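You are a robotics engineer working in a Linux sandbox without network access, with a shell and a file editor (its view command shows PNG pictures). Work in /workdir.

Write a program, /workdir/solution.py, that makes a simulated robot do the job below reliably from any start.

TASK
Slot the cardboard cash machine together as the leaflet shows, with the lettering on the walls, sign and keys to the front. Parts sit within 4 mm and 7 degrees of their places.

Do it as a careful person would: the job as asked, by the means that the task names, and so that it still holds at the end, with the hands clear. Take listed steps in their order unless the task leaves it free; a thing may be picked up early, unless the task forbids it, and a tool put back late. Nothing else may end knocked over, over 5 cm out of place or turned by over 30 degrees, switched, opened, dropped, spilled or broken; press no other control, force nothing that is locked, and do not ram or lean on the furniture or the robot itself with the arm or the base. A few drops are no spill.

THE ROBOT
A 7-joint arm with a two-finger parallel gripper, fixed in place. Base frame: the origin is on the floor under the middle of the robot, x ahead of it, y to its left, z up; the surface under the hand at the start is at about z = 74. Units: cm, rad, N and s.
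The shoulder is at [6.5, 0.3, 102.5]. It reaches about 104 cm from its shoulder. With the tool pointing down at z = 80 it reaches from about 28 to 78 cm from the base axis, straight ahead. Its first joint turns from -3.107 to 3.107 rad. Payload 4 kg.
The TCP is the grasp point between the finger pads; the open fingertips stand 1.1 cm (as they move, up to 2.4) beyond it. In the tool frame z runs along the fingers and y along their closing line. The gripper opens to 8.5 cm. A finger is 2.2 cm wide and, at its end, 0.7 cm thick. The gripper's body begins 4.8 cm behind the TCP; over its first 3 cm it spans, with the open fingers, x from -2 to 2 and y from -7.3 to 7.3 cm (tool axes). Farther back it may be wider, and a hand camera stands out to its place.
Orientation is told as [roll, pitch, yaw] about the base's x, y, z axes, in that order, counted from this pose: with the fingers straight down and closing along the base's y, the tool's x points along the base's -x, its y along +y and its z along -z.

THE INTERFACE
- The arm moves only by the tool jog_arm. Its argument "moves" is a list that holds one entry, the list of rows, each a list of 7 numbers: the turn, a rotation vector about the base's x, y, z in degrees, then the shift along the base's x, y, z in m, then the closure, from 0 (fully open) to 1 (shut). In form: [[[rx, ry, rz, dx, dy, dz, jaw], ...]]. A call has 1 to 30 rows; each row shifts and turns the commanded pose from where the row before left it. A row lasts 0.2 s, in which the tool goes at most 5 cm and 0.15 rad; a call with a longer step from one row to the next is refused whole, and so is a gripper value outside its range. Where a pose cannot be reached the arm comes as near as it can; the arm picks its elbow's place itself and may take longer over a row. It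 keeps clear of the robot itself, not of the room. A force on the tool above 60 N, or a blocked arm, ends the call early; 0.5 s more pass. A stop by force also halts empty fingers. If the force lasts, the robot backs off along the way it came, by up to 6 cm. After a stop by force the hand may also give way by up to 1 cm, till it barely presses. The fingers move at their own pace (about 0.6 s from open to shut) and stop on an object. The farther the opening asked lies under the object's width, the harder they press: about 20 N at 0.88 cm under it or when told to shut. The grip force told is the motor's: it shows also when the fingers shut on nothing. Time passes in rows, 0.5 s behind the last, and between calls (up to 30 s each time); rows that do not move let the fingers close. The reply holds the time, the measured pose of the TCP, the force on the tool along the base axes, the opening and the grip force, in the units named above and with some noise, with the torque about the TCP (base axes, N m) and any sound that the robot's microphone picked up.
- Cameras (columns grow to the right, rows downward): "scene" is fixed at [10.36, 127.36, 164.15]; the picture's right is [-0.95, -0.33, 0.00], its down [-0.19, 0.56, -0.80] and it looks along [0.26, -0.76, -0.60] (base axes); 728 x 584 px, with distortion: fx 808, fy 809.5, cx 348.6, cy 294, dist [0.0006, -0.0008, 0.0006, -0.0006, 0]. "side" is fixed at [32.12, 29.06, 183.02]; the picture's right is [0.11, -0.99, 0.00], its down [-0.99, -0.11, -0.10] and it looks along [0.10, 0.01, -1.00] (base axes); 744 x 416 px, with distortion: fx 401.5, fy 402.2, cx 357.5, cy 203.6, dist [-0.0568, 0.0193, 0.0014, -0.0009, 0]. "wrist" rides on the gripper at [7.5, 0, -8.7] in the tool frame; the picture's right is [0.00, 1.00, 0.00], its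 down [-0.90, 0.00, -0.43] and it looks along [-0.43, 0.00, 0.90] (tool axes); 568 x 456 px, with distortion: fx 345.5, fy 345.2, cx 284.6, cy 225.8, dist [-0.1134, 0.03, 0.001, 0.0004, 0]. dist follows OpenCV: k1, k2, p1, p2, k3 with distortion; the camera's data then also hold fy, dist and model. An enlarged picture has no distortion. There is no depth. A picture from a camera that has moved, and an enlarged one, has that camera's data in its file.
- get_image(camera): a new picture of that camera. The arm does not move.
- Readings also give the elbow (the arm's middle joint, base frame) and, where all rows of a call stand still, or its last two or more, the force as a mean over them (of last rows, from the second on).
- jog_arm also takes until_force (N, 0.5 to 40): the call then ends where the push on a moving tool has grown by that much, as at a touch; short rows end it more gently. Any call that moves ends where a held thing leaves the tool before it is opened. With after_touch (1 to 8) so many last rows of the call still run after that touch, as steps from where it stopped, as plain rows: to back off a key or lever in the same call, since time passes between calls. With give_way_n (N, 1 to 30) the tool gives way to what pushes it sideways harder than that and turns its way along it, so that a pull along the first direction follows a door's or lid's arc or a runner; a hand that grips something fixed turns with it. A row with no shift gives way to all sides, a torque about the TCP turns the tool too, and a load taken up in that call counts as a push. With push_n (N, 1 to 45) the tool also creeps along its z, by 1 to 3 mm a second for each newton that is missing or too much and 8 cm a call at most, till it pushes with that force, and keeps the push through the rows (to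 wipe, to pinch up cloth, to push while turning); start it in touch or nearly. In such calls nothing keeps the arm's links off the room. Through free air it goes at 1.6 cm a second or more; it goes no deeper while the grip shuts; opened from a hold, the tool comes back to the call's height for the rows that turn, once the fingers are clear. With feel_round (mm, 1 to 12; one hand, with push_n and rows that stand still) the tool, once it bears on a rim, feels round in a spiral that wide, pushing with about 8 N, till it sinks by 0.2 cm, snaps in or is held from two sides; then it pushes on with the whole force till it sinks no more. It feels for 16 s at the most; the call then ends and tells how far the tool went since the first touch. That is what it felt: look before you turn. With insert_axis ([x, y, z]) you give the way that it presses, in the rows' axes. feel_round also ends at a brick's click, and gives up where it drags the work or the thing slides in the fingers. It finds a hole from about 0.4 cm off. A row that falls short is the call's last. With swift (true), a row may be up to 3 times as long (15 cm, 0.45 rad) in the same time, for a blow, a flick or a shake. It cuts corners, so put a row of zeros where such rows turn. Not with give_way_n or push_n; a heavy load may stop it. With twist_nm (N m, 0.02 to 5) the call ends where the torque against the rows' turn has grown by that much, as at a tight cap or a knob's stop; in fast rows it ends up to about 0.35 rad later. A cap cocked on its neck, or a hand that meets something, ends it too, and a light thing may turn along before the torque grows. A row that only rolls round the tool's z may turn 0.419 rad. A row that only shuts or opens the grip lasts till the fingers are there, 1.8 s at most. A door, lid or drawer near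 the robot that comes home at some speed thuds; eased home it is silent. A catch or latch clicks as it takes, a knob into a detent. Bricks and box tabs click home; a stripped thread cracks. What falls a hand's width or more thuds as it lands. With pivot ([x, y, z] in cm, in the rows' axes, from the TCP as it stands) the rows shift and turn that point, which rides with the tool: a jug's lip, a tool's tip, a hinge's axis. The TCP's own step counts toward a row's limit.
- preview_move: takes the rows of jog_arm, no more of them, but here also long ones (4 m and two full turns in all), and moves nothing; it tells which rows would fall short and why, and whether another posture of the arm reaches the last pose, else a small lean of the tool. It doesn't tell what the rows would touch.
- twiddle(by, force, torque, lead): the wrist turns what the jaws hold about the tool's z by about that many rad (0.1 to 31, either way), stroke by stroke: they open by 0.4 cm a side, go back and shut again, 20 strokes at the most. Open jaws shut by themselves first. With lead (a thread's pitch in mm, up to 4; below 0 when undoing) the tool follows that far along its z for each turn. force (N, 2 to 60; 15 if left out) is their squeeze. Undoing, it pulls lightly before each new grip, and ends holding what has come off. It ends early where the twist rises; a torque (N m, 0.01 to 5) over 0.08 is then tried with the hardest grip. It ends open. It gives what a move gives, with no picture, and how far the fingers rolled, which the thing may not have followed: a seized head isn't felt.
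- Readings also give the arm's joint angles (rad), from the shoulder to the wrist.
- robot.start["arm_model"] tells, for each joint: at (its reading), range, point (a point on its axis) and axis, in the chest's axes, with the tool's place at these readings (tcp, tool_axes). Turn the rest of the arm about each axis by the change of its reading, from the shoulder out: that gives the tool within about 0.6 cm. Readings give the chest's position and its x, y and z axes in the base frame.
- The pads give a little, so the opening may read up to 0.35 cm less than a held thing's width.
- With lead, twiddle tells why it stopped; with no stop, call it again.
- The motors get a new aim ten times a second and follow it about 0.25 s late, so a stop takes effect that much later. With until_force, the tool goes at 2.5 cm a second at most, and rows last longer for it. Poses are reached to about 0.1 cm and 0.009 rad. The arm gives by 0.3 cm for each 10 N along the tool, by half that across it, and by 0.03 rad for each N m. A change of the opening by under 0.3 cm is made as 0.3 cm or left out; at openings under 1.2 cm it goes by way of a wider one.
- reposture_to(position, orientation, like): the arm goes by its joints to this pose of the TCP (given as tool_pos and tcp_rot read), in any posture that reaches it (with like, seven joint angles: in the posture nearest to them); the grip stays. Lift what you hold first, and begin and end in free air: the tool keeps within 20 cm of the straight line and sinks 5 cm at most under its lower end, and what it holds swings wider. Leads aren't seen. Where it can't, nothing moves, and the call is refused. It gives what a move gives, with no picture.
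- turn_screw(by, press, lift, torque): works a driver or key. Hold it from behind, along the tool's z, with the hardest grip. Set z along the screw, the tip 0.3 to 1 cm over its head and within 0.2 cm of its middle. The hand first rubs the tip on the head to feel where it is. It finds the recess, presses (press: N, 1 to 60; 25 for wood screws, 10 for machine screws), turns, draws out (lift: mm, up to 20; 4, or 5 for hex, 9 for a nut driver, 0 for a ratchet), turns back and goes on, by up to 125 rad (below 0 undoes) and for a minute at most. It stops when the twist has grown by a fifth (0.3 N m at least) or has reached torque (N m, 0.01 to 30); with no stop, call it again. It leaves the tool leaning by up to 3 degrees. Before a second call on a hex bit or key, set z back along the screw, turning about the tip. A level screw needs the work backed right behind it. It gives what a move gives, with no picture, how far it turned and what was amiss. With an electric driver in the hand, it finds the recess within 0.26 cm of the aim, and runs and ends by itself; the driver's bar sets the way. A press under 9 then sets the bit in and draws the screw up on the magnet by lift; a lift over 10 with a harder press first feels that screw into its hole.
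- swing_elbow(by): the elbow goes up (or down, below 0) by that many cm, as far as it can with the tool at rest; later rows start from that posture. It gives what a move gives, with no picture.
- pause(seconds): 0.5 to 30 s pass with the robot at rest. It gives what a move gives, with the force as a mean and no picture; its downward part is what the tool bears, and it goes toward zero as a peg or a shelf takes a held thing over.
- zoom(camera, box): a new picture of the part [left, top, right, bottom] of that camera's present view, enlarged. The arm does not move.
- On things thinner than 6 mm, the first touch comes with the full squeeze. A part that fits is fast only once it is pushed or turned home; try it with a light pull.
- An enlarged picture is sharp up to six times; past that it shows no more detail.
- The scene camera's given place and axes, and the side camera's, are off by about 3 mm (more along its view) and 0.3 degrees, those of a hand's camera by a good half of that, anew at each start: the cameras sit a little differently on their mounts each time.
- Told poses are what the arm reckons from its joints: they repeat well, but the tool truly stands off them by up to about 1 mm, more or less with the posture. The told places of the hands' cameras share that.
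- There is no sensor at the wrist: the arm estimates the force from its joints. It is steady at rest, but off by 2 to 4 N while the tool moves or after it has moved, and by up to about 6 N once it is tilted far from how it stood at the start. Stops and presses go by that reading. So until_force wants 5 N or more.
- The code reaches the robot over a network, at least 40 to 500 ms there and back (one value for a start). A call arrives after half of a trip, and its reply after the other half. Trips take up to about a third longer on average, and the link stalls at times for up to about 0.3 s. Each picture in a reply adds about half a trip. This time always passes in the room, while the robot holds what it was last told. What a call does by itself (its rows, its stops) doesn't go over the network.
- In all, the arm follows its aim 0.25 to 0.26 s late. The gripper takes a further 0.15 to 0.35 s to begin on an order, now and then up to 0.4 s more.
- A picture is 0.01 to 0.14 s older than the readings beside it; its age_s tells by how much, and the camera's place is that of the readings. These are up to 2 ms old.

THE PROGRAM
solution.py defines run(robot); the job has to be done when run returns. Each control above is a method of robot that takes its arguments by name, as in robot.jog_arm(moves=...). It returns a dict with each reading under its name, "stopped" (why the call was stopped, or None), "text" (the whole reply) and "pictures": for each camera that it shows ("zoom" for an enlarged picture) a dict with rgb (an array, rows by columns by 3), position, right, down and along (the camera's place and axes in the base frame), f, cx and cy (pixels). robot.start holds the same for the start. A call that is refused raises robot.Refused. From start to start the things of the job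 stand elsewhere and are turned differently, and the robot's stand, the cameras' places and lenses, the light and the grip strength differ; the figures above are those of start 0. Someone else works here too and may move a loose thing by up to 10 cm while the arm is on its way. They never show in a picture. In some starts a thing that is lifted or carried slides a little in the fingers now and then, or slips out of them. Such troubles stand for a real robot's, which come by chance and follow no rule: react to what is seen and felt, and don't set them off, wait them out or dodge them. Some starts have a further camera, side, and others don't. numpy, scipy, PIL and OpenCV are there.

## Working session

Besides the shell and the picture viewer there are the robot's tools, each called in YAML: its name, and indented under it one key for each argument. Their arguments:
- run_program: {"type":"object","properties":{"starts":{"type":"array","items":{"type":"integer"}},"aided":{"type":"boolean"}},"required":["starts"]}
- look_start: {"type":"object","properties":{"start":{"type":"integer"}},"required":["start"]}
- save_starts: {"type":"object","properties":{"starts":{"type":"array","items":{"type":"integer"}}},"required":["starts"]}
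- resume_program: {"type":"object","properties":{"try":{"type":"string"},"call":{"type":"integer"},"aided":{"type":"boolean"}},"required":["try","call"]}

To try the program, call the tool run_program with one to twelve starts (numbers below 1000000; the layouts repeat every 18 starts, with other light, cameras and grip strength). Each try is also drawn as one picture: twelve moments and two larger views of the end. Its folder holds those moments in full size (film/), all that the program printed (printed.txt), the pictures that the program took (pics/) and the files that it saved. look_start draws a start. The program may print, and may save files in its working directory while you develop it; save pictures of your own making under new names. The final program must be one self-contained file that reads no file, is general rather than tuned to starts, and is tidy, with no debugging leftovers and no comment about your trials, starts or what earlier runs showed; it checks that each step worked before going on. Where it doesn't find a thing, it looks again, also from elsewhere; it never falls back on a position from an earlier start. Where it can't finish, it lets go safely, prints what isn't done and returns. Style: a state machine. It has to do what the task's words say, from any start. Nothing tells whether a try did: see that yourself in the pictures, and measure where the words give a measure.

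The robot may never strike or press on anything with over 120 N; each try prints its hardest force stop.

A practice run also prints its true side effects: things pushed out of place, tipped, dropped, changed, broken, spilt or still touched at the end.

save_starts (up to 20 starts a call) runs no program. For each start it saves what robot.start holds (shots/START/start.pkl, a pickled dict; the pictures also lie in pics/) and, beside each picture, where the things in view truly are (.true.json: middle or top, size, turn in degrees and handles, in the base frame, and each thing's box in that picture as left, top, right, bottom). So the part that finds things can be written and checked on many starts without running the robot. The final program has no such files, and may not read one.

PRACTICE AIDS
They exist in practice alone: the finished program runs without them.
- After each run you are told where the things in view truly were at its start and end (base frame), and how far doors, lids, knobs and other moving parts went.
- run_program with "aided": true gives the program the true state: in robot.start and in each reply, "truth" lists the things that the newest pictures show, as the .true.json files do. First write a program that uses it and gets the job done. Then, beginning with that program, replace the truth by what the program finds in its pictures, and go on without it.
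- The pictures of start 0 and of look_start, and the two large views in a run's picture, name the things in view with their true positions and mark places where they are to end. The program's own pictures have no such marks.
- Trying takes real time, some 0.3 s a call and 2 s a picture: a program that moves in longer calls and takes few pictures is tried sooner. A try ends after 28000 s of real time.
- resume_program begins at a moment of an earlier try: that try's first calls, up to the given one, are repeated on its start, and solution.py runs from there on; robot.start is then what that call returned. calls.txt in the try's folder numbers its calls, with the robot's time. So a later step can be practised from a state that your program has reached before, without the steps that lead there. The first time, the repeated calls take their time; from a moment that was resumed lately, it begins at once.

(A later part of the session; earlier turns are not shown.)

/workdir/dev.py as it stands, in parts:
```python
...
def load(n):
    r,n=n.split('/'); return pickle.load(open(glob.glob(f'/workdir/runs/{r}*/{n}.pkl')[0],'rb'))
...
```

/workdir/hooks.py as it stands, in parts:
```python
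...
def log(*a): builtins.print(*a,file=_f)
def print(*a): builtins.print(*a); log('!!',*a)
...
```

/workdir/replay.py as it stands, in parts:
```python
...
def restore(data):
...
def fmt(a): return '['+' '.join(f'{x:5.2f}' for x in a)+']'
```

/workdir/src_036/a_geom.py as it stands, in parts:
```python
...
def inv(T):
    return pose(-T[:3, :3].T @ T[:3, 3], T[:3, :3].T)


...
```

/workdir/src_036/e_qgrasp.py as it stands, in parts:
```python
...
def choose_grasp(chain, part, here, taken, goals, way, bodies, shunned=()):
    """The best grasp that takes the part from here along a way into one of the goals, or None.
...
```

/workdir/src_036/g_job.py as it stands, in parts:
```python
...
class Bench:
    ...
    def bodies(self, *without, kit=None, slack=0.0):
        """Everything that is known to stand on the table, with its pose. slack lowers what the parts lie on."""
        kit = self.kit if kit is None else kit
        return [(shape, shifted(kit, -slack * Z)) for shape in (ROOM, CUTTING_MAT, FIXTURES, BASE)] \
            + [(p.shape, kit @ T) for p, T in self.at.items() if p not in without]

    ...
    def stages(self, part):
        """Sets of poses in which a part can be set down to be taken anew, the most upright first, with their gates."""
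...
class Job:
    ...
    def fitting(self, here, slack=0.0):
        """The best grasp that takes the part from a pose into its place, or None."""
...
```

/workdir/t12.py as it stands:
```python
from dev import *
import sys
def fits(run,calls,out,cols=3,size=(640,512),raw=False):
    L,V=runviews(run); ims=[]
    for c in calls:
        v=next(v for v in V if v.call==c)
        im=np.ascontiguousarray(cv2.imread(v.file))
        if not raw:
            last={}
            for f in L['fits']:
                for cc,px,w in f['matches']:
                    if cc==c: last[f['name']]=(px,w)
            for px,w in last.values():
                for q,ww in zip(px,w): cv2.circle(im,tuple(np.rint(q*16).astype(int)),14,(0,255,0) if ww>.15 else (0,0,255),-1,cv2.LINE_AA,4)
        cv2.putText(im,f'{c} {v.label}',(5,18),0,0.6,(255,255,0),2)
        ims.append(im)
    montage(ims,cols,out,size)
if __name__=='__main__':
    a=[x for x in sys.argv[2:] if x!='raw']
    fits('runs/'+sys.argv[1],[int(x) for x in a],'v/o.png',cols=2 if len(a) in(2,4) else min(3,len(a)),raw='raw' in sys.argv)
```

```bash
cd /workdir && cat > t68.py <<'E'
from replay import *
L=pickle.load(open('runs/036_start148/log.pkl','rb'))
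for call,label,data in L['states']:
    if label=='sign:plan' and call in (477,494):
        j=restore(data); b=j.bench; part=j.part; here=b.kit@b.at[part]
        print(call,b.at[part].round(3),j.setbacks[part],len(j.shunned[part]))
        for i,(Ts,g) in enumerate(b.stages(part)):
            print(i,len(Ts),[fmt((inv(b.kit)@T)[:3,3]) for T in Ts[:1]],[bool(j.fitting(T)) for T in Ts[:8]],
              [ (lambda g:g and round(g.cost,2))(choose_grasp(j.arm.chain,part,here,here,[T],np.outer((max(g),0),Z),b.bodies(part))) for T in Ts[:8]])
E
OMP_NUM_THREADS=1 python t68.py; python t12.py 036_start155 376 377 380 383 raw
```

```text
477 [[ 0.     0.014  1.     7.069]
 [ 0.    -1.     0.014  0.015]
 [ 1.    -0.     0.    15.025]
 [ 0.     0.     0.     1.   ]] 1 0
0 2 ['[-6.10 19.00  0.47]'] [True, True] [None, None]
1 4 ['[-6.10 19.00  2.70]'] [False, False, False, True] [None, None, np.float64(5.95), None]
2 8 ['[-16.30 -19.90 -1.50]'] [False, False, False, False, False, False, False, False] [None, None, None, None, None, None, None, None]
3 8 ['[-16.30 -19.90 -1.50]'] [False, False, False, False, False, False, False, False] [np.float64(6.22), np.float64(6.22), None, None, np.float64(6.22), np.float64(6.22), np.float64(6.22), np.float64(6.76)]
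494 [[ -0.      0.707   0.707 -16.279]
 [  0.     -0.707   0.707 -19.972]
 [  1.      0.      0.     -1.5  ]
 [  0.      0.      0.      1.   ]] 2 0
0 2 ['[-6.10 19.00  0.47]'] [True, True] [None, None]
1 4 ['[-6.10 19.00  2.70]'] [False, False, False, True] [None, None, None, None]
2 8 ['[-16.30 -19.90 -1.50]'] [False, False, False, False, False, False, False, False] [None, None, None, None, None, None, None, None]
3 8 ['[-16.30 -19.90 -1.50]'] [False, False, False, False, False, False, False, False] [None, None, None, None, None, None, None, None]
```

View /workdir/v/o.png

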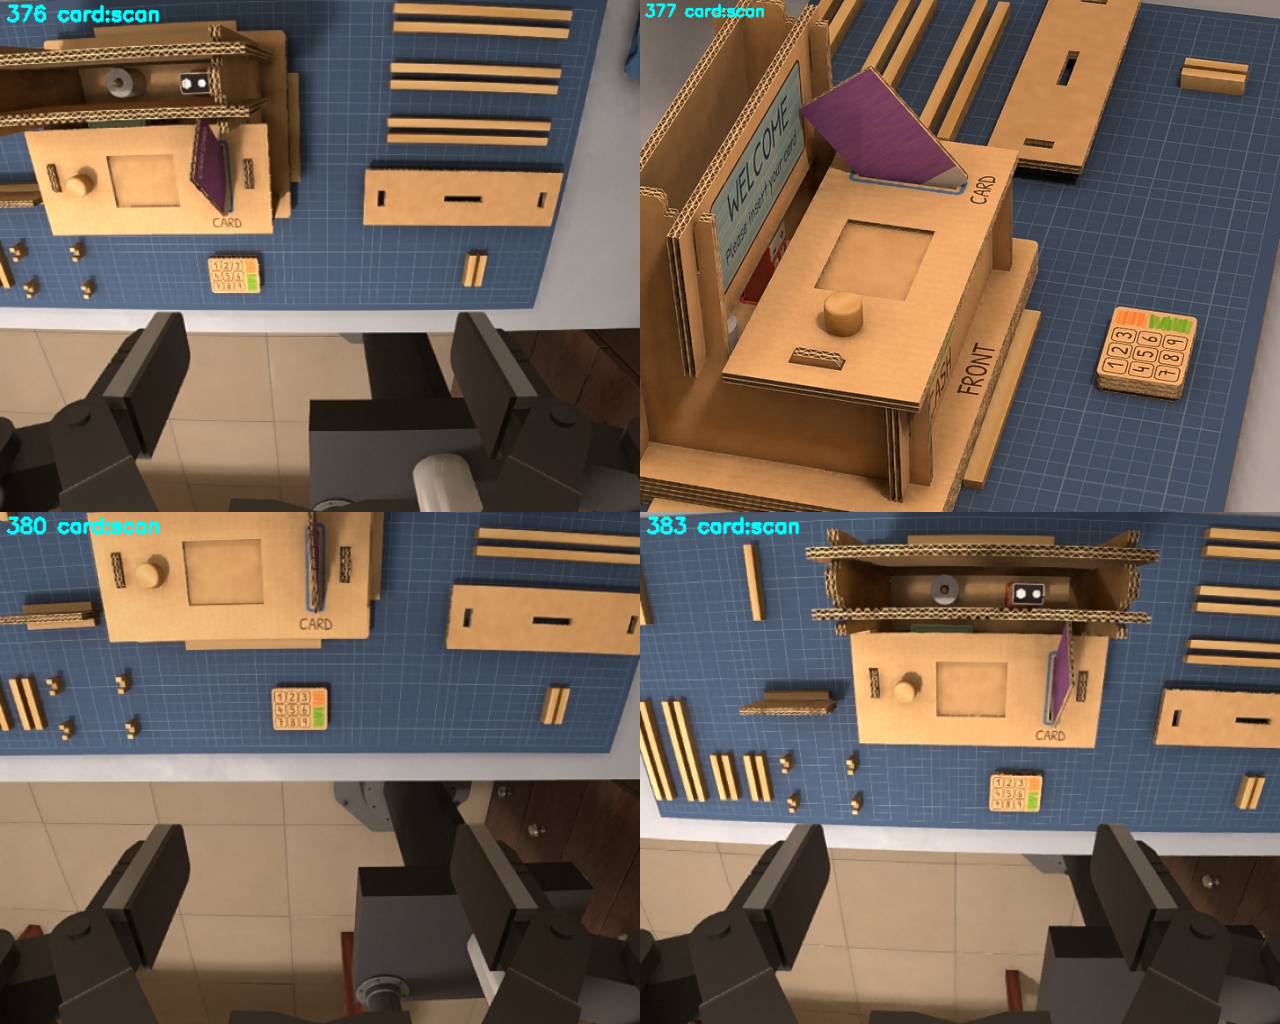

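```bash
cd /workdir; wc -l src/*.py; cat src/g_job.py
```

```text
   310 src/a_geom.py
   232 src/b_parts.py
   205 src/c_vision.py
   224 src/d_arm.py
   131 src/e_plan.py
   177 src/e_qgrasp.py
   296 src/f_find.py
   837 src/g_job.py
     7 src/z_run.py
  2419 total


# ----------------------------------------------------------------------------
# What is known of the work
# ----------------------------------------------------------------------------

class Bench:
    """The kit's pose, and each part's pose in the kit's frame, kept up to date by looking.

    from_aside: the kit's pose as the scene camera last showed it well.
    leads: poses near which a missing part may be. doubted: poses that a closer look did not bear out.
    """

    def __init__(self, arm, eyes):
        self.arm, self.eyes = arm, eyes
        self.kit = self.from_aside = None
        self.at = {p: p.rack for p in PARTS if p.rack is not None}
        self.fitted, self.leads, self.doubted = set(), defaultdict(list), defaultdict(list)

    def bodies(self, *without, kit=None, slack=0.0):
        """Everything that is known to stand on the table, with its pose. slack lowers what the parts lie on."""
        kit = self.kit if kit is None else kit
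        return [(shape, shifted(kit, -slack * Z)) for shape in (ROOM, CUTTING_MAT, FIXTURES, BASE)] \
            + [(p.shape, kit @ T) for p, T in self.at.items() if p not in without]

    def missing(self):
        return [p for p in PARTS if p not in self.at]

    def loose(self):
        return [p for p, T in self.at.items() if p not in self.fitted and not in_rack(p, T)]

    def lose(self, part):
        self.fitted.discard(part)
        self.leads[part].append(self.at.pop(part))

    def doubt(self, part):
        self.doubted[part].append(self.at[part])
        self.lose(part)

    def take(self, part):
        del self.at[part]
        self.leads[part], self.doubted[part] = [], []

    def sites(self, part):
        """The points round which a missing part is likely to lie."""
        points = [np.minimum(T[:3, 3], (np.inf, np.inf, 6)) for T in self.leads[part]]
        return points[:1] + [p for p in points[-1:] if norm((p - points[0])[:2]) > 6]

    def set_scene_camera(self, views):
        fit = Fit(Group(racked()), self.kit, spread(0.4, 0.3, pivot=apply(inv(self.kit), views[0].eye)),
                  views, most=500)
        self.eyes.mounts['scene'] = inv(views[0].told) @ self.kit @ inv(fit.T) @ views[0].T
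        self.from_aside = self.kit

    def seek(self, part, views):
        """Poses that the views give a missing part, each with its conviction. It may have fallen into its seat."""
        clues, leads = [Clues(view, self.kit, self.bodies()) for view in views], self.leads[part][-3:]
        likely = [self.sight(part, at, views) for at in leads]
        for height in (0, *part.gates) if any(norm((T - part.place)[:2, 3]) < 6 for T in leads) else ():
            rough = Fit.best(part.shape, shifted(self.kit @ part.place, height * Z), spread(0.3, 6), views, self.bodies())
            likely.append(Fit.best(part.shape, rough.T, spread(0.15, 3), views, self.bodies()))

        def worth(fit):
            doubts = sum(all(np.less(apart(self.kit @ T, fit.T), (1, 20))) for T in self.doubted[part])
            return conviction(part.shape, fit, clues) - 0.06 * doubts

        found = [(worth(fit), fit.T) for fit in likely]
        if not any(w > SURE + 0.05 for w, _ in found):
            for fits in search(part.shape, clues, self.sites(part)):
                found += [(worth(fit), fit.T) for fit in fits]
                if not self.leads[part] and any(w > SURE + 0.05 for w, _ in found):
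                    break
        return found

    def adopt(self, part, found, least):
        """Take the best of the poses found, if it has the least conviction asked."""
        best, T = max(found, key=lambda f: f[0], default=(0, None))
        if best > least:
            last = self.kit @ (*self.leads[part], part.place)[0]
            alike = [T @ pose(R=R) for R in LOOK_ALIKES.get(part.shape, [np.eye(3)])]
            self.lay(part, min(alike, key=lambda T: apart(T, last)[1]))

    def lay(self, part, T):
        self.at[part] = levelled(part.shape, inv(self.kit) @ T, Relief(self.kit, self.bodies(part)))

    def sight(self, part, at, views):
        """The fit of a part that was last seen at a pose of the kit's frame."""
        shape, upright, foot = part.shape, np.abs(at[2, :3]), part.shape.foot(at)
        hinge = np.abs(np.cross(upright, shape.prisms[0].axes[2]))
        if in_rack(part, at) or (shape in PANELS and hinge.max() > 0.98):
            wide, narrow = (spread(s - 0.5 * s * upright, lean * hinge + 0.3 + 0.4 * upright, pivot=foot)
                            for s, lean in ((0.25, 5), (0.13, 4 if shape is CARD else 0.6)))
        else:
            level = upright.max() > 0.9999
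            wide, narrow = (spread((s, s, 0.06 if level else 0.15), (0.2, 0.2, 8 * s) if level else 8 * s, at[:3, :3].T)
                            for s in (0.4, 0.15))

        def fitted(guess, basis):
            return Fit.best(shape, guess, basis, views, self.bodies(part))

        near = fitted(self.kit @ at, narrow)
        if part.rack is not None and near.support > 0.9:
            return near
        moved = fitted(fitted(self.kit @ at, wide).T, narrow)
        return moved if moved.merit > near.merit + 0.02 * in_rack(part, at) else near

    def confirm(self, part, view):
        """The pose in which a close view shows a part, or None if it is not there.

        Glare and the hand's shadow spoil the colours, so clear edges count for more, above all at a second look.
        """
        fit = self.sight(part, self.at[part], [view])
        if part.rack is not None:
            return fit.T if fit.support > 0.72 else None
        least = 0.5 if fit.support < 0.88 else 0.0 if self.doubted[part] else 0.3
        return fit.T if likeness(part.shape, fit, [Clues(view, self.kit, self.bodies(part))]) >= least else None

    def check_loose(self, view, without):
        """Forget the loose parts that the view shows to be gone from their places."""
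        for part in self.loose():
            T, others = self.kit @ self.at[part], self.bodies(part)
            points = apply(T, thinned(part.shape.edges[:, 0], 60))
            if part is not without and view.sees(points, others).mean() > 0.8:
                if Fit(part.shape, T, spread(0.15, 2), [view], others, 120).support < 0.7:
                    self.lose(part)

    def review(self, views):
        """Strike the parts that the views show to be gone, or out of place, from those that are fitted."""
        for part in (p for p in PARTS if p in self.fitted):
            T, bodies = self.kit @ self.at[part], self.bodies(part)[3:]
            fit = Fit.best(part.shape, T, spread(0.15, 1.5), views, bodies)
            if fit.count < 100 or (fit.support > 0.55 and misplaced(part, inv(self.kit) @ fit.T) < 1.5):
                continue
            still = Fit.best(part.shape, T, spread(0.06, 0.4), views, bodies)
            if max(fit.support, still.support) < 0.55:
                self.lose(part)
            elif fit.merit > still.merit + 0.04:
                self.at[part] = inv(self.kit) @ fit.T
                self.fitted.remove(part)

    def swaying(self):
        """The side walls, as long as they are free to lean."""
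        braced = any(p.shape is BACK for p in self.fitted)
        return [p for p in PARTS if p.shape is SIDE and p in self.fitted and not braced]

    def close_up(self, part, T, stage=None):
        """Views of a part near its place, or near a stage, and the pose of the kit that they show there."""
        at = part.place if stage is None else stage
        point, entry = apply(at, part.shape.foot(at)), part.ways[0][0] if stage is None else Z
        around, corners = np.array([X, -X, Y, -Y]), apply(T, part.shape.corners)
        wrist, scene = (self.eyes.look(name, np.vstack([corners, apply(self.kit, point + entry + r * around)]))
                        for name, r in (('wrist', 6.5), ('scene', 4.5)))
        firm = [p for p in PARTS if p in self.fitted and p not in self.swaying()
                and p.rack is not None and p.shape not in (ROLLER, CARD)]
        frame = Group([(BASE if stage is None else FIXTURES, np.eye(4)), *((p.shape, p.place) for p in firm)])
        others = [(p.shape, self.kit @ at) for p, at in self.at.items() if p not in (*firm, part)]
        others.append((part.shape, T))
        fit = Fit(frame, self.kit, spread((0.15, 0.15, 0.08), (0.08, 0.08, 0.15), pivot=point), [wrist], others, 500)
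        kit = fit.T if fit.support > 0.5 else self.kit
        aside = Fit(frame, kit, spread(0.2, 0.1, pivot=point), [scene], others, 500)
        if max(fit.support, aside.support) < 0.5 and stage is None:
            raise Setback('the machine is not where it was')
        if aside.count > 60:
            if aside.support < 0.6:
                return [wrist], kit
            self.from_aside = aside.T
        scene.T = kit @ inv(self.from_aside) @ scene.T
        return [wrist, scene], kit

    def in_hand(self, part, T, sag, views, kit):
        """The fit of a held part that was at the pose T. The pads set a thin part square, but not a wide one."""
        tool, bodies = inv(T) @ self.arm.tool, self.bodies(kit=kit)[3:]
        axes, middle = tool[:3, :3], apply(tool, (0, 0, tip(self.arm.width) - 0.8))

        def fitted(guess, shift, degrees):
            twist = 0.6 * degrees if self.arm.width > 1 else 0.15
            basis = spread((shift, 0.025, shift), (twist, degrees, twist), axes, middle)
            return Fit.best(part.shape, guess, basis, views, bodies)

        best = fitted(T, 0.08, 0.8)
        far = [(drop, swing, 1.0, 12) for drop in np.arange(1.5, sag - 1, 2.5) for swing in (0, -25, 25)]
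        for drop, swing, shift, degrees in ((0, 0, 0.35, 4), (0, 0, 1.0, 12), *far):
            guess = shifted(T, -drop * Z) @ pose(middle, turn(axes[:, 1], swing)) @ pose(-middle)
            slid = fitted(fitted(guess, shift, degrees).T, 0.08, 0.8)
            if slid.merit > best.merit + 0.04 and (slid.support > 0.8 or not drop):
                best = slid
            if best.support > 0.8:
                break
        return best

    def seat(self, part, T, views, kit):
        """The kit's pose as it would be if the parts that take this one sat just in their places."""
        hosts = [p for p in PARTS if p.name in part.hosts]
        if not hosts:
            return kit
        fit = Fit(Group((p.shape, p.place) for p in hosts), kit,
                  spread((0.05, 0.07, 0.03), (0.05, 0.05, 0.2), pivot=part.place[:3, 3]), views,
                  [*self.bodies(part, *hosts, kit=kit)[3:], (part.shape, T)], 400)
        return fit.T if fit.support > 0.5 else kit

    def sway(self, part, T, views, kit):
        """How far off their places the side walls stand, at the height at which a cross wall meets them."""
        walls, basis = self.swaying(), spread((0.05, 0.03, 0.03), (2, 0.1, 0.2), pivot=-7.2 * Z)
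        for wall in walls:
            fit = Fit.best(SIDE, kit @ wall.place, basis, views, [*self.bodies(wall, kit=kit)[3:], (part.shape, T)])
            if fit.count > 40:
                if fit.support < 0.5:
                    self.lose(wall)
                    raise Setback(f'the {wall.name} is not where it was')
                self.at[wall] = inv(kit) @ fit.T
        leans = np.degrees([self.at[wall][1, 2] for wall in walls])
        if np.ptp(leans) > 3:
            self.fitted.remove(walls[np.abs(leans).argmax()])
            raise Setback('a side wall leans')
        meetings = [np.array([part.place[0, 3], wall.place[1, 3], max(part.gates)]) for wall in walls]
        return np.mean([apply(self.at[w] @ inv(w.place), p) - p for w, p in zip(walls, meetings)], 0)

    def open_ground(self, part):
        """A point of the mat with room round it, at a handy distance from the arm."""
        points = grid(CUTTING_MAT.low + 4, CUTTING_MAT.high - 4, 1.0, MAT)
        above = apply(self.kit, points + Z)
        unhandy = np.abs(norm((above - self.arm.chain.shoulder)[:, :2], axis=1) - 45)
        return points[np.argmax(Obstacles(self.bodies(part)[2:]).gaps(above, 13) - 0.3 * unhandy)]

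    def stages(self, part):
        """Sets of poses in which a part can be set down to be taken anew, the most upright first, with their gates."""
        shape, obstacles, spot = part.shape, Obstacles(self.bodies(part)[2:]), self.open_ground(part)

        def standing(point, turns):
            poses = (self.kit @ pose((*point[:2], MAT - (shape.corners @ R[2]).min()), R) for R in turns)
            return [T for T in poses if obstacles.gap(shape, T, 0.1) > 0.02]

        if shape in PANELS:
            normal = shape.prisms[0].axes[2]
            for angles in ((0,), (90, -90)):
                turns = [H @ turn(normal, angle) for H in HALF_TURNS for angle in angles]
                yield standing(part.rack[:3, 3], turns), {0.9: np.where(normal[:2], 0.08, 0.3)}
        for R in ATTITUDES:
            size = np.abs(R @ (shape.high - shape.low))
            if size[2] < 4 * size[:2].min():
                yield standing(spot, [turn(Z, heading) @ R for heading in range(0, 360, 45)]), OPEN_GROUND


SURE = 0.87
OPEN_GROUND = {1.2: (1, 1)}


def in_rack(part, T):
    return part.rack is not None and all(np.less(apart(part.rack, T), (1.5, 12)))


def levelled(shape, T, relief):
    """The pose made exact, if the shape lies nearly flat on what is under it. A spindle's own turn is free."""
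    if shape in SPINDLES:
        axis = np.eye(3)[SPINDLES[shape]]
        across = np.roll(axis, 1)
        T = T @ pose(R=turn(axis, np.degrees(np.arctan2(T[2, :3] @ np.cross(axis, across), T[2, :3] @ across))))
    k = np.abs(T[2, :3]).argmax()
    up = T[:3, k] * np.sign(T[2, k])
    flat = pose(T[:3, 3], Rotation.align_vectors([Z], [up])[0].as_matrix() @ T[:3, :3])
    flat, tipped_over = (relief.rest(shape, flat[None], tilts)[0] for tilts in ((), (8,)))
    steady = apply(flat - tipped_over, shape.middle)[2] < 0.04
    return flat if steady and up[2] > np.cos(np.radians(10)) and abs(flat[2, 3] - T[2, 3]) < 0.3 else T


def misplaced(part, T):
    """How far a pose in the kit's frame is from the part's place, as a share of what is allowed.

    Sitting proud counts for more than being off to a side.
    """
    shift = norm(np.maximum((T - part.place)[:3, 3], (-np.inf, -np.inf, 0)) * (1, 1, 1.5))
    axis = SPINDLES.get(part.shape)
    angle = min(apart(part.place @ twin, T)[1] for twin in part.twins) if axis is None \
        else np.degrees(np.arccos(min(1, abs(T[axis, axis]))))
    return max(shift / 0.4, angle / 7)


class Hunt:
    """The odds of where a seat truly lies along x and y, counted from where it was seen."""

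    PLACES = 0.03 * np.arange(-20, 21)

    def __init__(self, gates):
        self.gates, self.play = dict(gates), np.min(list(gates.values()), 0)
< truncated lines 296-547 >
...      places, bodies = [kit @ part.place @ twin for twin in part.twins], self.bench.bodies(part, slack=slack)
        takes = [here] + [tipped(chain, part, here)] * (in_rack(part, inv(kit) @ here) and part.shape in (SIDE, BACK))
        best, least = None, np.inf
        for extra, (way, taken) in enumerate((w, t) for w in part.ways for t in takes):
            grasp = choose_grasp(chain, part, here, taken, places, way @ kit[:3, :3].T, bodies, self.shunned[part])
            if grasp and grasp.cost + 0.3 * extra < least:
                best, least = grasp, grasp.cost + 0.3 * extra
            if least < 1.7:
                break
        return best

    def regrasp(self, here, slack=0.0):
        """A grasp that sets the part down to be fitted from there, if need be by further stages, or None."""
        part, bodies, stages = self.part, self.bench.bodies(self.part, slack=slack), list(self.bench.stages(self.part))

        @lru_cache(None)
        def serving(i, moves):
            return [T for T in stages[i][0] if (self.fitting(T) if moves == 1 else leading(T, moves - 1))]

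        def leading(T, moves):
            for i, (_, gates) in enumerate(stages):
                way = np.outer((max(gates), 0), Z)
                found = choose_grasp(self.arm.chain, part, T, T, serving(i, moves), way, bodies, self.shunned[part])
                if found:
                    found.gates = gates
                    return found
            return None

        return leading(here, 1) or leading(here, 2) or leading(here, 3)

    def approach(self):
        """Bring the open hand before the part, and see that all is as it was."""
        part, bench, grasp = self.part, self.bench, self.grasp
        here, tool = bench.kit @ bench.at[part], grasp.taken @ grasp.tool
        before = self.backed_off(tool, here)
        self.fly(self.arm.chain.within_reach(before), grasp.opening, [tool, shifted(tool, 2.5 * Z)])
        seen = bench.confirm(part, self.eyes.look('wrist', apply(here, 1.15 * part.shape.corners)))
        loose = [p for p in bench.loose() if p is not part]
        if loose:
            corners = np.vstack([apply(bench.kit @ bench.at[p], 1.3 * p.shape.corners) for p in loose])
            bench.check_loose(self.eyes.look('scene', corners), part)
        if seen is None:
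            bench.doubt(part)
        gone = [p.name for p in (part, *loose) if p not in bench.at]
        if gone:
            raise Setback(f'the {gone[0]} is not where it was')
        shift, angle = apart(here, seen)
        if shift > 0.6 or angle > 8:
            bench.lay(part, seen)
            raise Setback('it has been shifted')
        grasp.taken = seen @ inv(here) @ grasp.taken
        return self.grip if grasp.width else self.drag

    def drag(self):
        """Press the shut fingertips lightly on the part and draw it along. Then it has to be found anew."""
        arm, bench, grasp = self.arm, self.bench, self.grasp
        tool = grasp.taken @ grasp.tool
        arm.move(shifted(tool, 0.5 * Z), shifted(tool, -0.8 * Z), stride=0.3, until_force=5)
        arm.move(*[arm.tool] * 4, shifted(arm.tool, grasp.way), stride=0.3, push_n=7)
        arm.move(shifted(arm.tool, 3 * Z), stride=1.5)
        self.drags[self.part] += 1
        bench.take(self.part)
        bench.leads[self.part] = [inv(bench.kit) @ T for T in (grasp.goal, grasp.taken)]
        return self.choose

    def grip(self):
        """Go in with care, close the fingers, and check what is between them."""
        arm, grasp = self.arm, self.grasp
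        tool = grasp.taken @ grasp.tool
        back = -apply(inv(tool), arm.tool[:3, 3])[2]
        arm.move(tool @ pose((0, 0, 0.4 - back)))
        for goal in (tool @ pose((0, 0, -0.5)), tool):
            arm.move(goal, stride=0.45, until_force=7)
            if apart(arm.tool, goal)[0] > 0.35:
                raise Setback('the hand met something on its way in')
        if not arm.pinch(grasp.width):
            arm.grip(grasp.opening)
            self.bench.doubt(self.part)
            raise Setback('the fingers did not close on it as they should')
        grasp.tool = grasp.tool @ step(unstep(inv(tool) @ arm.tool) * SLIDING)
        self.held, self.gripped = inv(grasp.tool), arm.tool
        self.set_out()
        self.bench.take(self.part)
        if self.engaged():
            return self.align
        arm.move(shifted(arm.tool, 1.8 * self.way_out()), stride=0.9)
        self.check_hold()
        return self.carry

    def carry(self):
        """Bring the part well above its goal, then lower with care: it may have slid on the way."""
        arm, tool = self.arm, self.goal @ inv(self.held)
        hover = shifted(tool, self.way[0] + HOVER * Z - self.part.shy * self.bench.kit[:3, 0] * (not self.staging))
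        high = arm.chain.within_reach(shifted(hover, self.sag() * Z))
        self.fly(high, then=[hover, *(shifted(tool, d) for d in self.way)])
        if not arm.move(hover, stride=0.5, until_force=8):
            arm.move(shifted(arm.tool, 0.8 * Z))
        self.check_hold()
        return self.align

    # Fitting it

    def align(self):
        """See how the part sits in the fingers and where its seat is."""
        part, bench, arm, grasp = self.part, self.bench, self.arm, self.grasp
        self.looks += 1
        if self.looks > 7:
            raise Setback('it does not go in')
        T = arm.tool @ inv(grasp.tool)
        views, kit = bench.close_up(part, T, inv(bench.kit) @ grasp.goal if self.staging else None)
        fit = bench.in_hand(part, T, self.sag(), views, kit)
        if fit.support < 0.5:
            raise Setback('it is not in the fingers as it was taken')
        self.held = inv(arm.tool) @ fit.T
        if self.staging:
            seat = kit
        elif part.hosts == SIDES and bench.swaying():
            dx, dy, _ = bench.sway(part, fit.T, views, kit)
            seat, self.way = kit @ pose(dx * X), swayed(grasp.way, max(part.gates), dy * kit[:3, 1], 3)
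        elif part.shape is CARD:  # It passes the deck, which has play, and goes on into the sleeve, which has none.
            deck = bench.seat(part, fit.T, views, kit)
            aside = np.clip(apply(inv(bench.kit) @ deck - np.eye(4), part.place[:3, 3])[1], -0.18, 0.18) * kit[:3, 1]
            seat, self.way = shifted(deck, -aside), swayed(grasp.way, max(part.gates), aside, 1.4)
        else:
            seat = bench.seat(part, fit.T, views, kit)
        self.goal = seat @ inv(bench.kit) @ grasp.goal
        if part.shape in SPINDLES:
            axis = SPINDLES[part.shape]
            lean = Rotation.align_vectors([self.goal[:3, axis]], [fit.T[:3, axis]])[0].as_matrix()
            self.goal[:3, :3] = lean @ fit.T[:3, :3]
        shift, angle = apart(T, fit.T)
        if shift > 0.35 or angle > 2.5:
            slide = unstep(self.held @ grasp.tool) * (SLIDING if grasp.width < 1 else 1)
            grasp.tool, self.hunt = grasp.tool @ inv(step(slide)), Hunt(self.gates)
            if not (self.staging or self.engaged() or self.passable()):
                raise Setback('it has slid too far in the fingers')
        if (shift < 0.6 and angle < 4) or self.engaged():
            return self.insert
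        self.steer([np.r_[self.offset()[:2], max(self.offset()[2], self.way[0, 2] + HOVER)]], True, stride=1)
        return self.align

    def line_up(self, aim):
        """Set the part square, just above the beginning of its way, or where it is if it is engaged."""
        way = self.way
        target = along(way, self.offset()[2] if self.engaged() else way[0, 2] + 0.45) + aim
        for i in range(3):
            askew = apart(self.arm.tool @ self.held, self.goal)[1] > (0.35, 0.6, 1.0)[i]
            if askew or norm((self.offset() - target)[:2]) > 0.15 or i == 0:
                self.steer([target + 0.35 * Z, target], askew, stride=0.6, until_force=8)

    def press(self, aim, force, first=()):
        """Lower the part along its way until it bears on something. Tells how high above its goal it is."""
        way, offsets = self.way, list(first)
        while True:
            z = (offsets or [self.offset()])[-1][2]
            while z > -0.3 and len(offsets) < 20:
                z -= 0.3 if 0.9 < z < way[0, 2] - 0.6 else 0.15
                offsets.append(along(way, z) + aim)
            free = self.steer(offsets, until_force=force)
            if not free or z <= -0.3 or self.offset()[2] > z + 0.3:
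                return self.offset()[2]
            offsets = []

    def wriggle(self):
        """Work a caught part round a small circle while it is pushed a little lower."""
        start, angles = self.offset(), np.radians(60 * np.arange(13))
        helix = np.c_[0.17 * np.cos(angles), 0.17 * np.sin(angles), -np.linspace(0.08, 0.42, 13)]
        self.steer(start + np.vstack([-0.06 * Z, helix, -0.42 * Z]), wobble=0.6)

    def sink(self, aim, first):
        """Press gently; where the part catches, wriggle it in or follow its bevel.

        Tells the height that is left, and how far beside its way the part came down on what holds it up.
        """
        top, height, before = self.way[0, 2], self.press(aim, 6, first), np.inf
        landed = self.astray()
        while 0.15 < height < before - 0.15 and (height > 0.7 or height < top - 0.35):
            landed = self.astray()
            if 0.7 < height < top + 0.5:
                self.wriggle()
            height, before = self.press(self.astray(), 8), height
        return height, landed

    def insert(self):
        """Lower the part. Where it catches, lift it a little and try where the seat is then likeliest.

        An engaged part draws its hosts along, so a new look tells little and is put off.
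        """
        way, axes, first = self.way, self.bench.kit[:3, :3], []
        aim = axes @ self.hunt.aim()
        self.line_up(aim)
        for tries in range(1, 8):
            height, landed = self.sink(aim, first)
            if height < np.clip(0.42 * way[0, 2], 0.2, 0.55):
                return self.release
            if height > way[0, 2] + 0.5:
                break
            self.hunt.caught(axes.T @ landed, height)
            aim = axes @ self.hunt.aim()
            first = [self.offset() + 0.55 * Z, along(way, height + 0.65) + aim]
            if tries >= 3 and not self.engaged():
                break
        self.steer([self.offset() + (0.5 if self.engaged() else 0.9) * Z], stride=0.8)
        return self.align

    def withdraw(self):
        """Lift the held part back along its way, until it is clear of its seat."""
        way, now = self.way, self.offset()
        above = [point + self.astray() for point in (*way[::-1], way[0] + 0.8 * Z) if point[2] > now[2]]
        self.steer(above or [now], stride=0.8)

    def release(self):
        """Let go of the part and draw the hand back."""
        arm, T = self.arm, self.arm.tool @ self.held
        arm.grip(self.grasp.release)
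        self.held = None
        self.bench.at[self.part] = inv(self.bench.kit) @ T
        arm.move(self.backed_off(arm.tool, T), stride=1.5)
        if not self.staging:
            return self.verify
        self.bench.lay(self.part, T)
        return self.choose

    def verify(self):
        """See that the part sits in its place."""
        part, bench = self.part, self.bench
        T = bench.kit @ bench.at[part]
        views, kit = bench.close_up(part, T)
        bodies = bench.bodies(part, kit=kit)[3:]
        for shift, degrees in ((0.15, 1.5), (0.2, 6), (0.3, 15)):
            basis = spread(shift, degrees, pivot=part.shape.foot(T) * (degrees > 2))
            fit = Fit.best(part.shape, T, basis, views, bodies)
            if degrees > 2:
                fit = Fit.best(part.shape, fit.T, spread(0.15, 1.5), views, bodies)
            if fit.support > 0.8 and fit.merit > 0.48:
                break
        else:
            bench.lose(part)
            raise Setback('it is not where it was let go')
        bench.at[part] = inv(kit) @ fit.T
        if not self.seated():
            raise Setback('it does not sit in its place')
        bench.fitted.add(part)
        self.inspected &= len(bench.fitted) < len(PARTS)
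        return self.choose

    # Setbacks, and the end

    def recover(self):
        """After a setback: free the hand, and take the part up afresh."""
        arm, bench = self.arm, self.bench
        if self.part is None:
            return self.survey if self.setbacks[None] < PATIENCE else None
        self.inspected = False
        if self.setbacks[self.part] > 1 and self.grasp:
            self.shunned[self.part].append(self.grasp.tool)
        if self.holding():
            return self.release if self.engaged() else self.set_down if self.staging else self.put_back
        if self.held is not None:
            last = arm.tool @ self.held
            near = [T for T in (self.grasp.taken, self.goal) if norm((T - last)[:2, 3]) < 6]
            bench.leads[self.part] = [inv(bench.kit) @ T for T in (last, *near)]
        self.held = None
        arm.set_jaw(min(OPEN, arm.width + 0.6))
        arm.move(arm.tool, arm.tool @ pose((0, 0, -4)), stride=1.5)
        return self.choose

    def put_back(self):
        """Take the held part back to where it came from, set as square as the arm's reach allows."""
        grasp, shape = self.grasp, self.part.shape
        if norm(self.offset()[:2]) < 3:
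            self.withdraw()
        poses = np.array([between(grasp.taken, self.gripped @ self.held, share) for share in np.linspace(0, 1, 6)])
        undersides = np.array([apply(T, shape.corners)[:, 2].min() for T in poses])
        poses[:, 2, 3] += undersides[0] - undersides
        reached = np.isfinite(strain(self.arm.chain, shifted(poses @ inv(self.held), 2 * Z)))
        grasp.goal, grasp.release = poses[reached.argmax() if reached.any() else -1], grasp.opening
        grasp.way, grasp.gates = np.outer((1, 0), self.way_out()), {1: (0.1, 0.1)}
        self.set_out()
        return self.carry

    def set_down(self):
        """Lower the held part until it bears on something: on open ground, unless it is just above its goal."""
        arm, bench, T = self.arm, self.bench, self.arm.tool @ self.held
        if norm(self.offset()[:2]) > 3:
            spot = apply(bench.kit, bench.open_ground(self.part)) + (3 + norm(self.part.shape.foot(T))) * Z
            tools = np.array([pose(spot, turn(Z, a) @ T[:3, :3]) for a in range(0, 360, 30)]) @ inv(self.held)
            self.fly(tools[strain(arm.chain, tools).argmin()])
        self.lower()
        return self.release

    def abandon(self):
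        """The last resort: set down what is held just where it is, let go and lift the hand."""
        arm = self.arm
        if self.holding():
            self.lower()
        arm.grip(min(OPEN, arm.width + 0.8))
        arm.move(arm.tool @ pose((0, 0, -6)), stride=1.5)

    def finish(self):
        """Take the hand clear of the work."""
        self.fly(self.vantage((0, 0, 8), 38))
```

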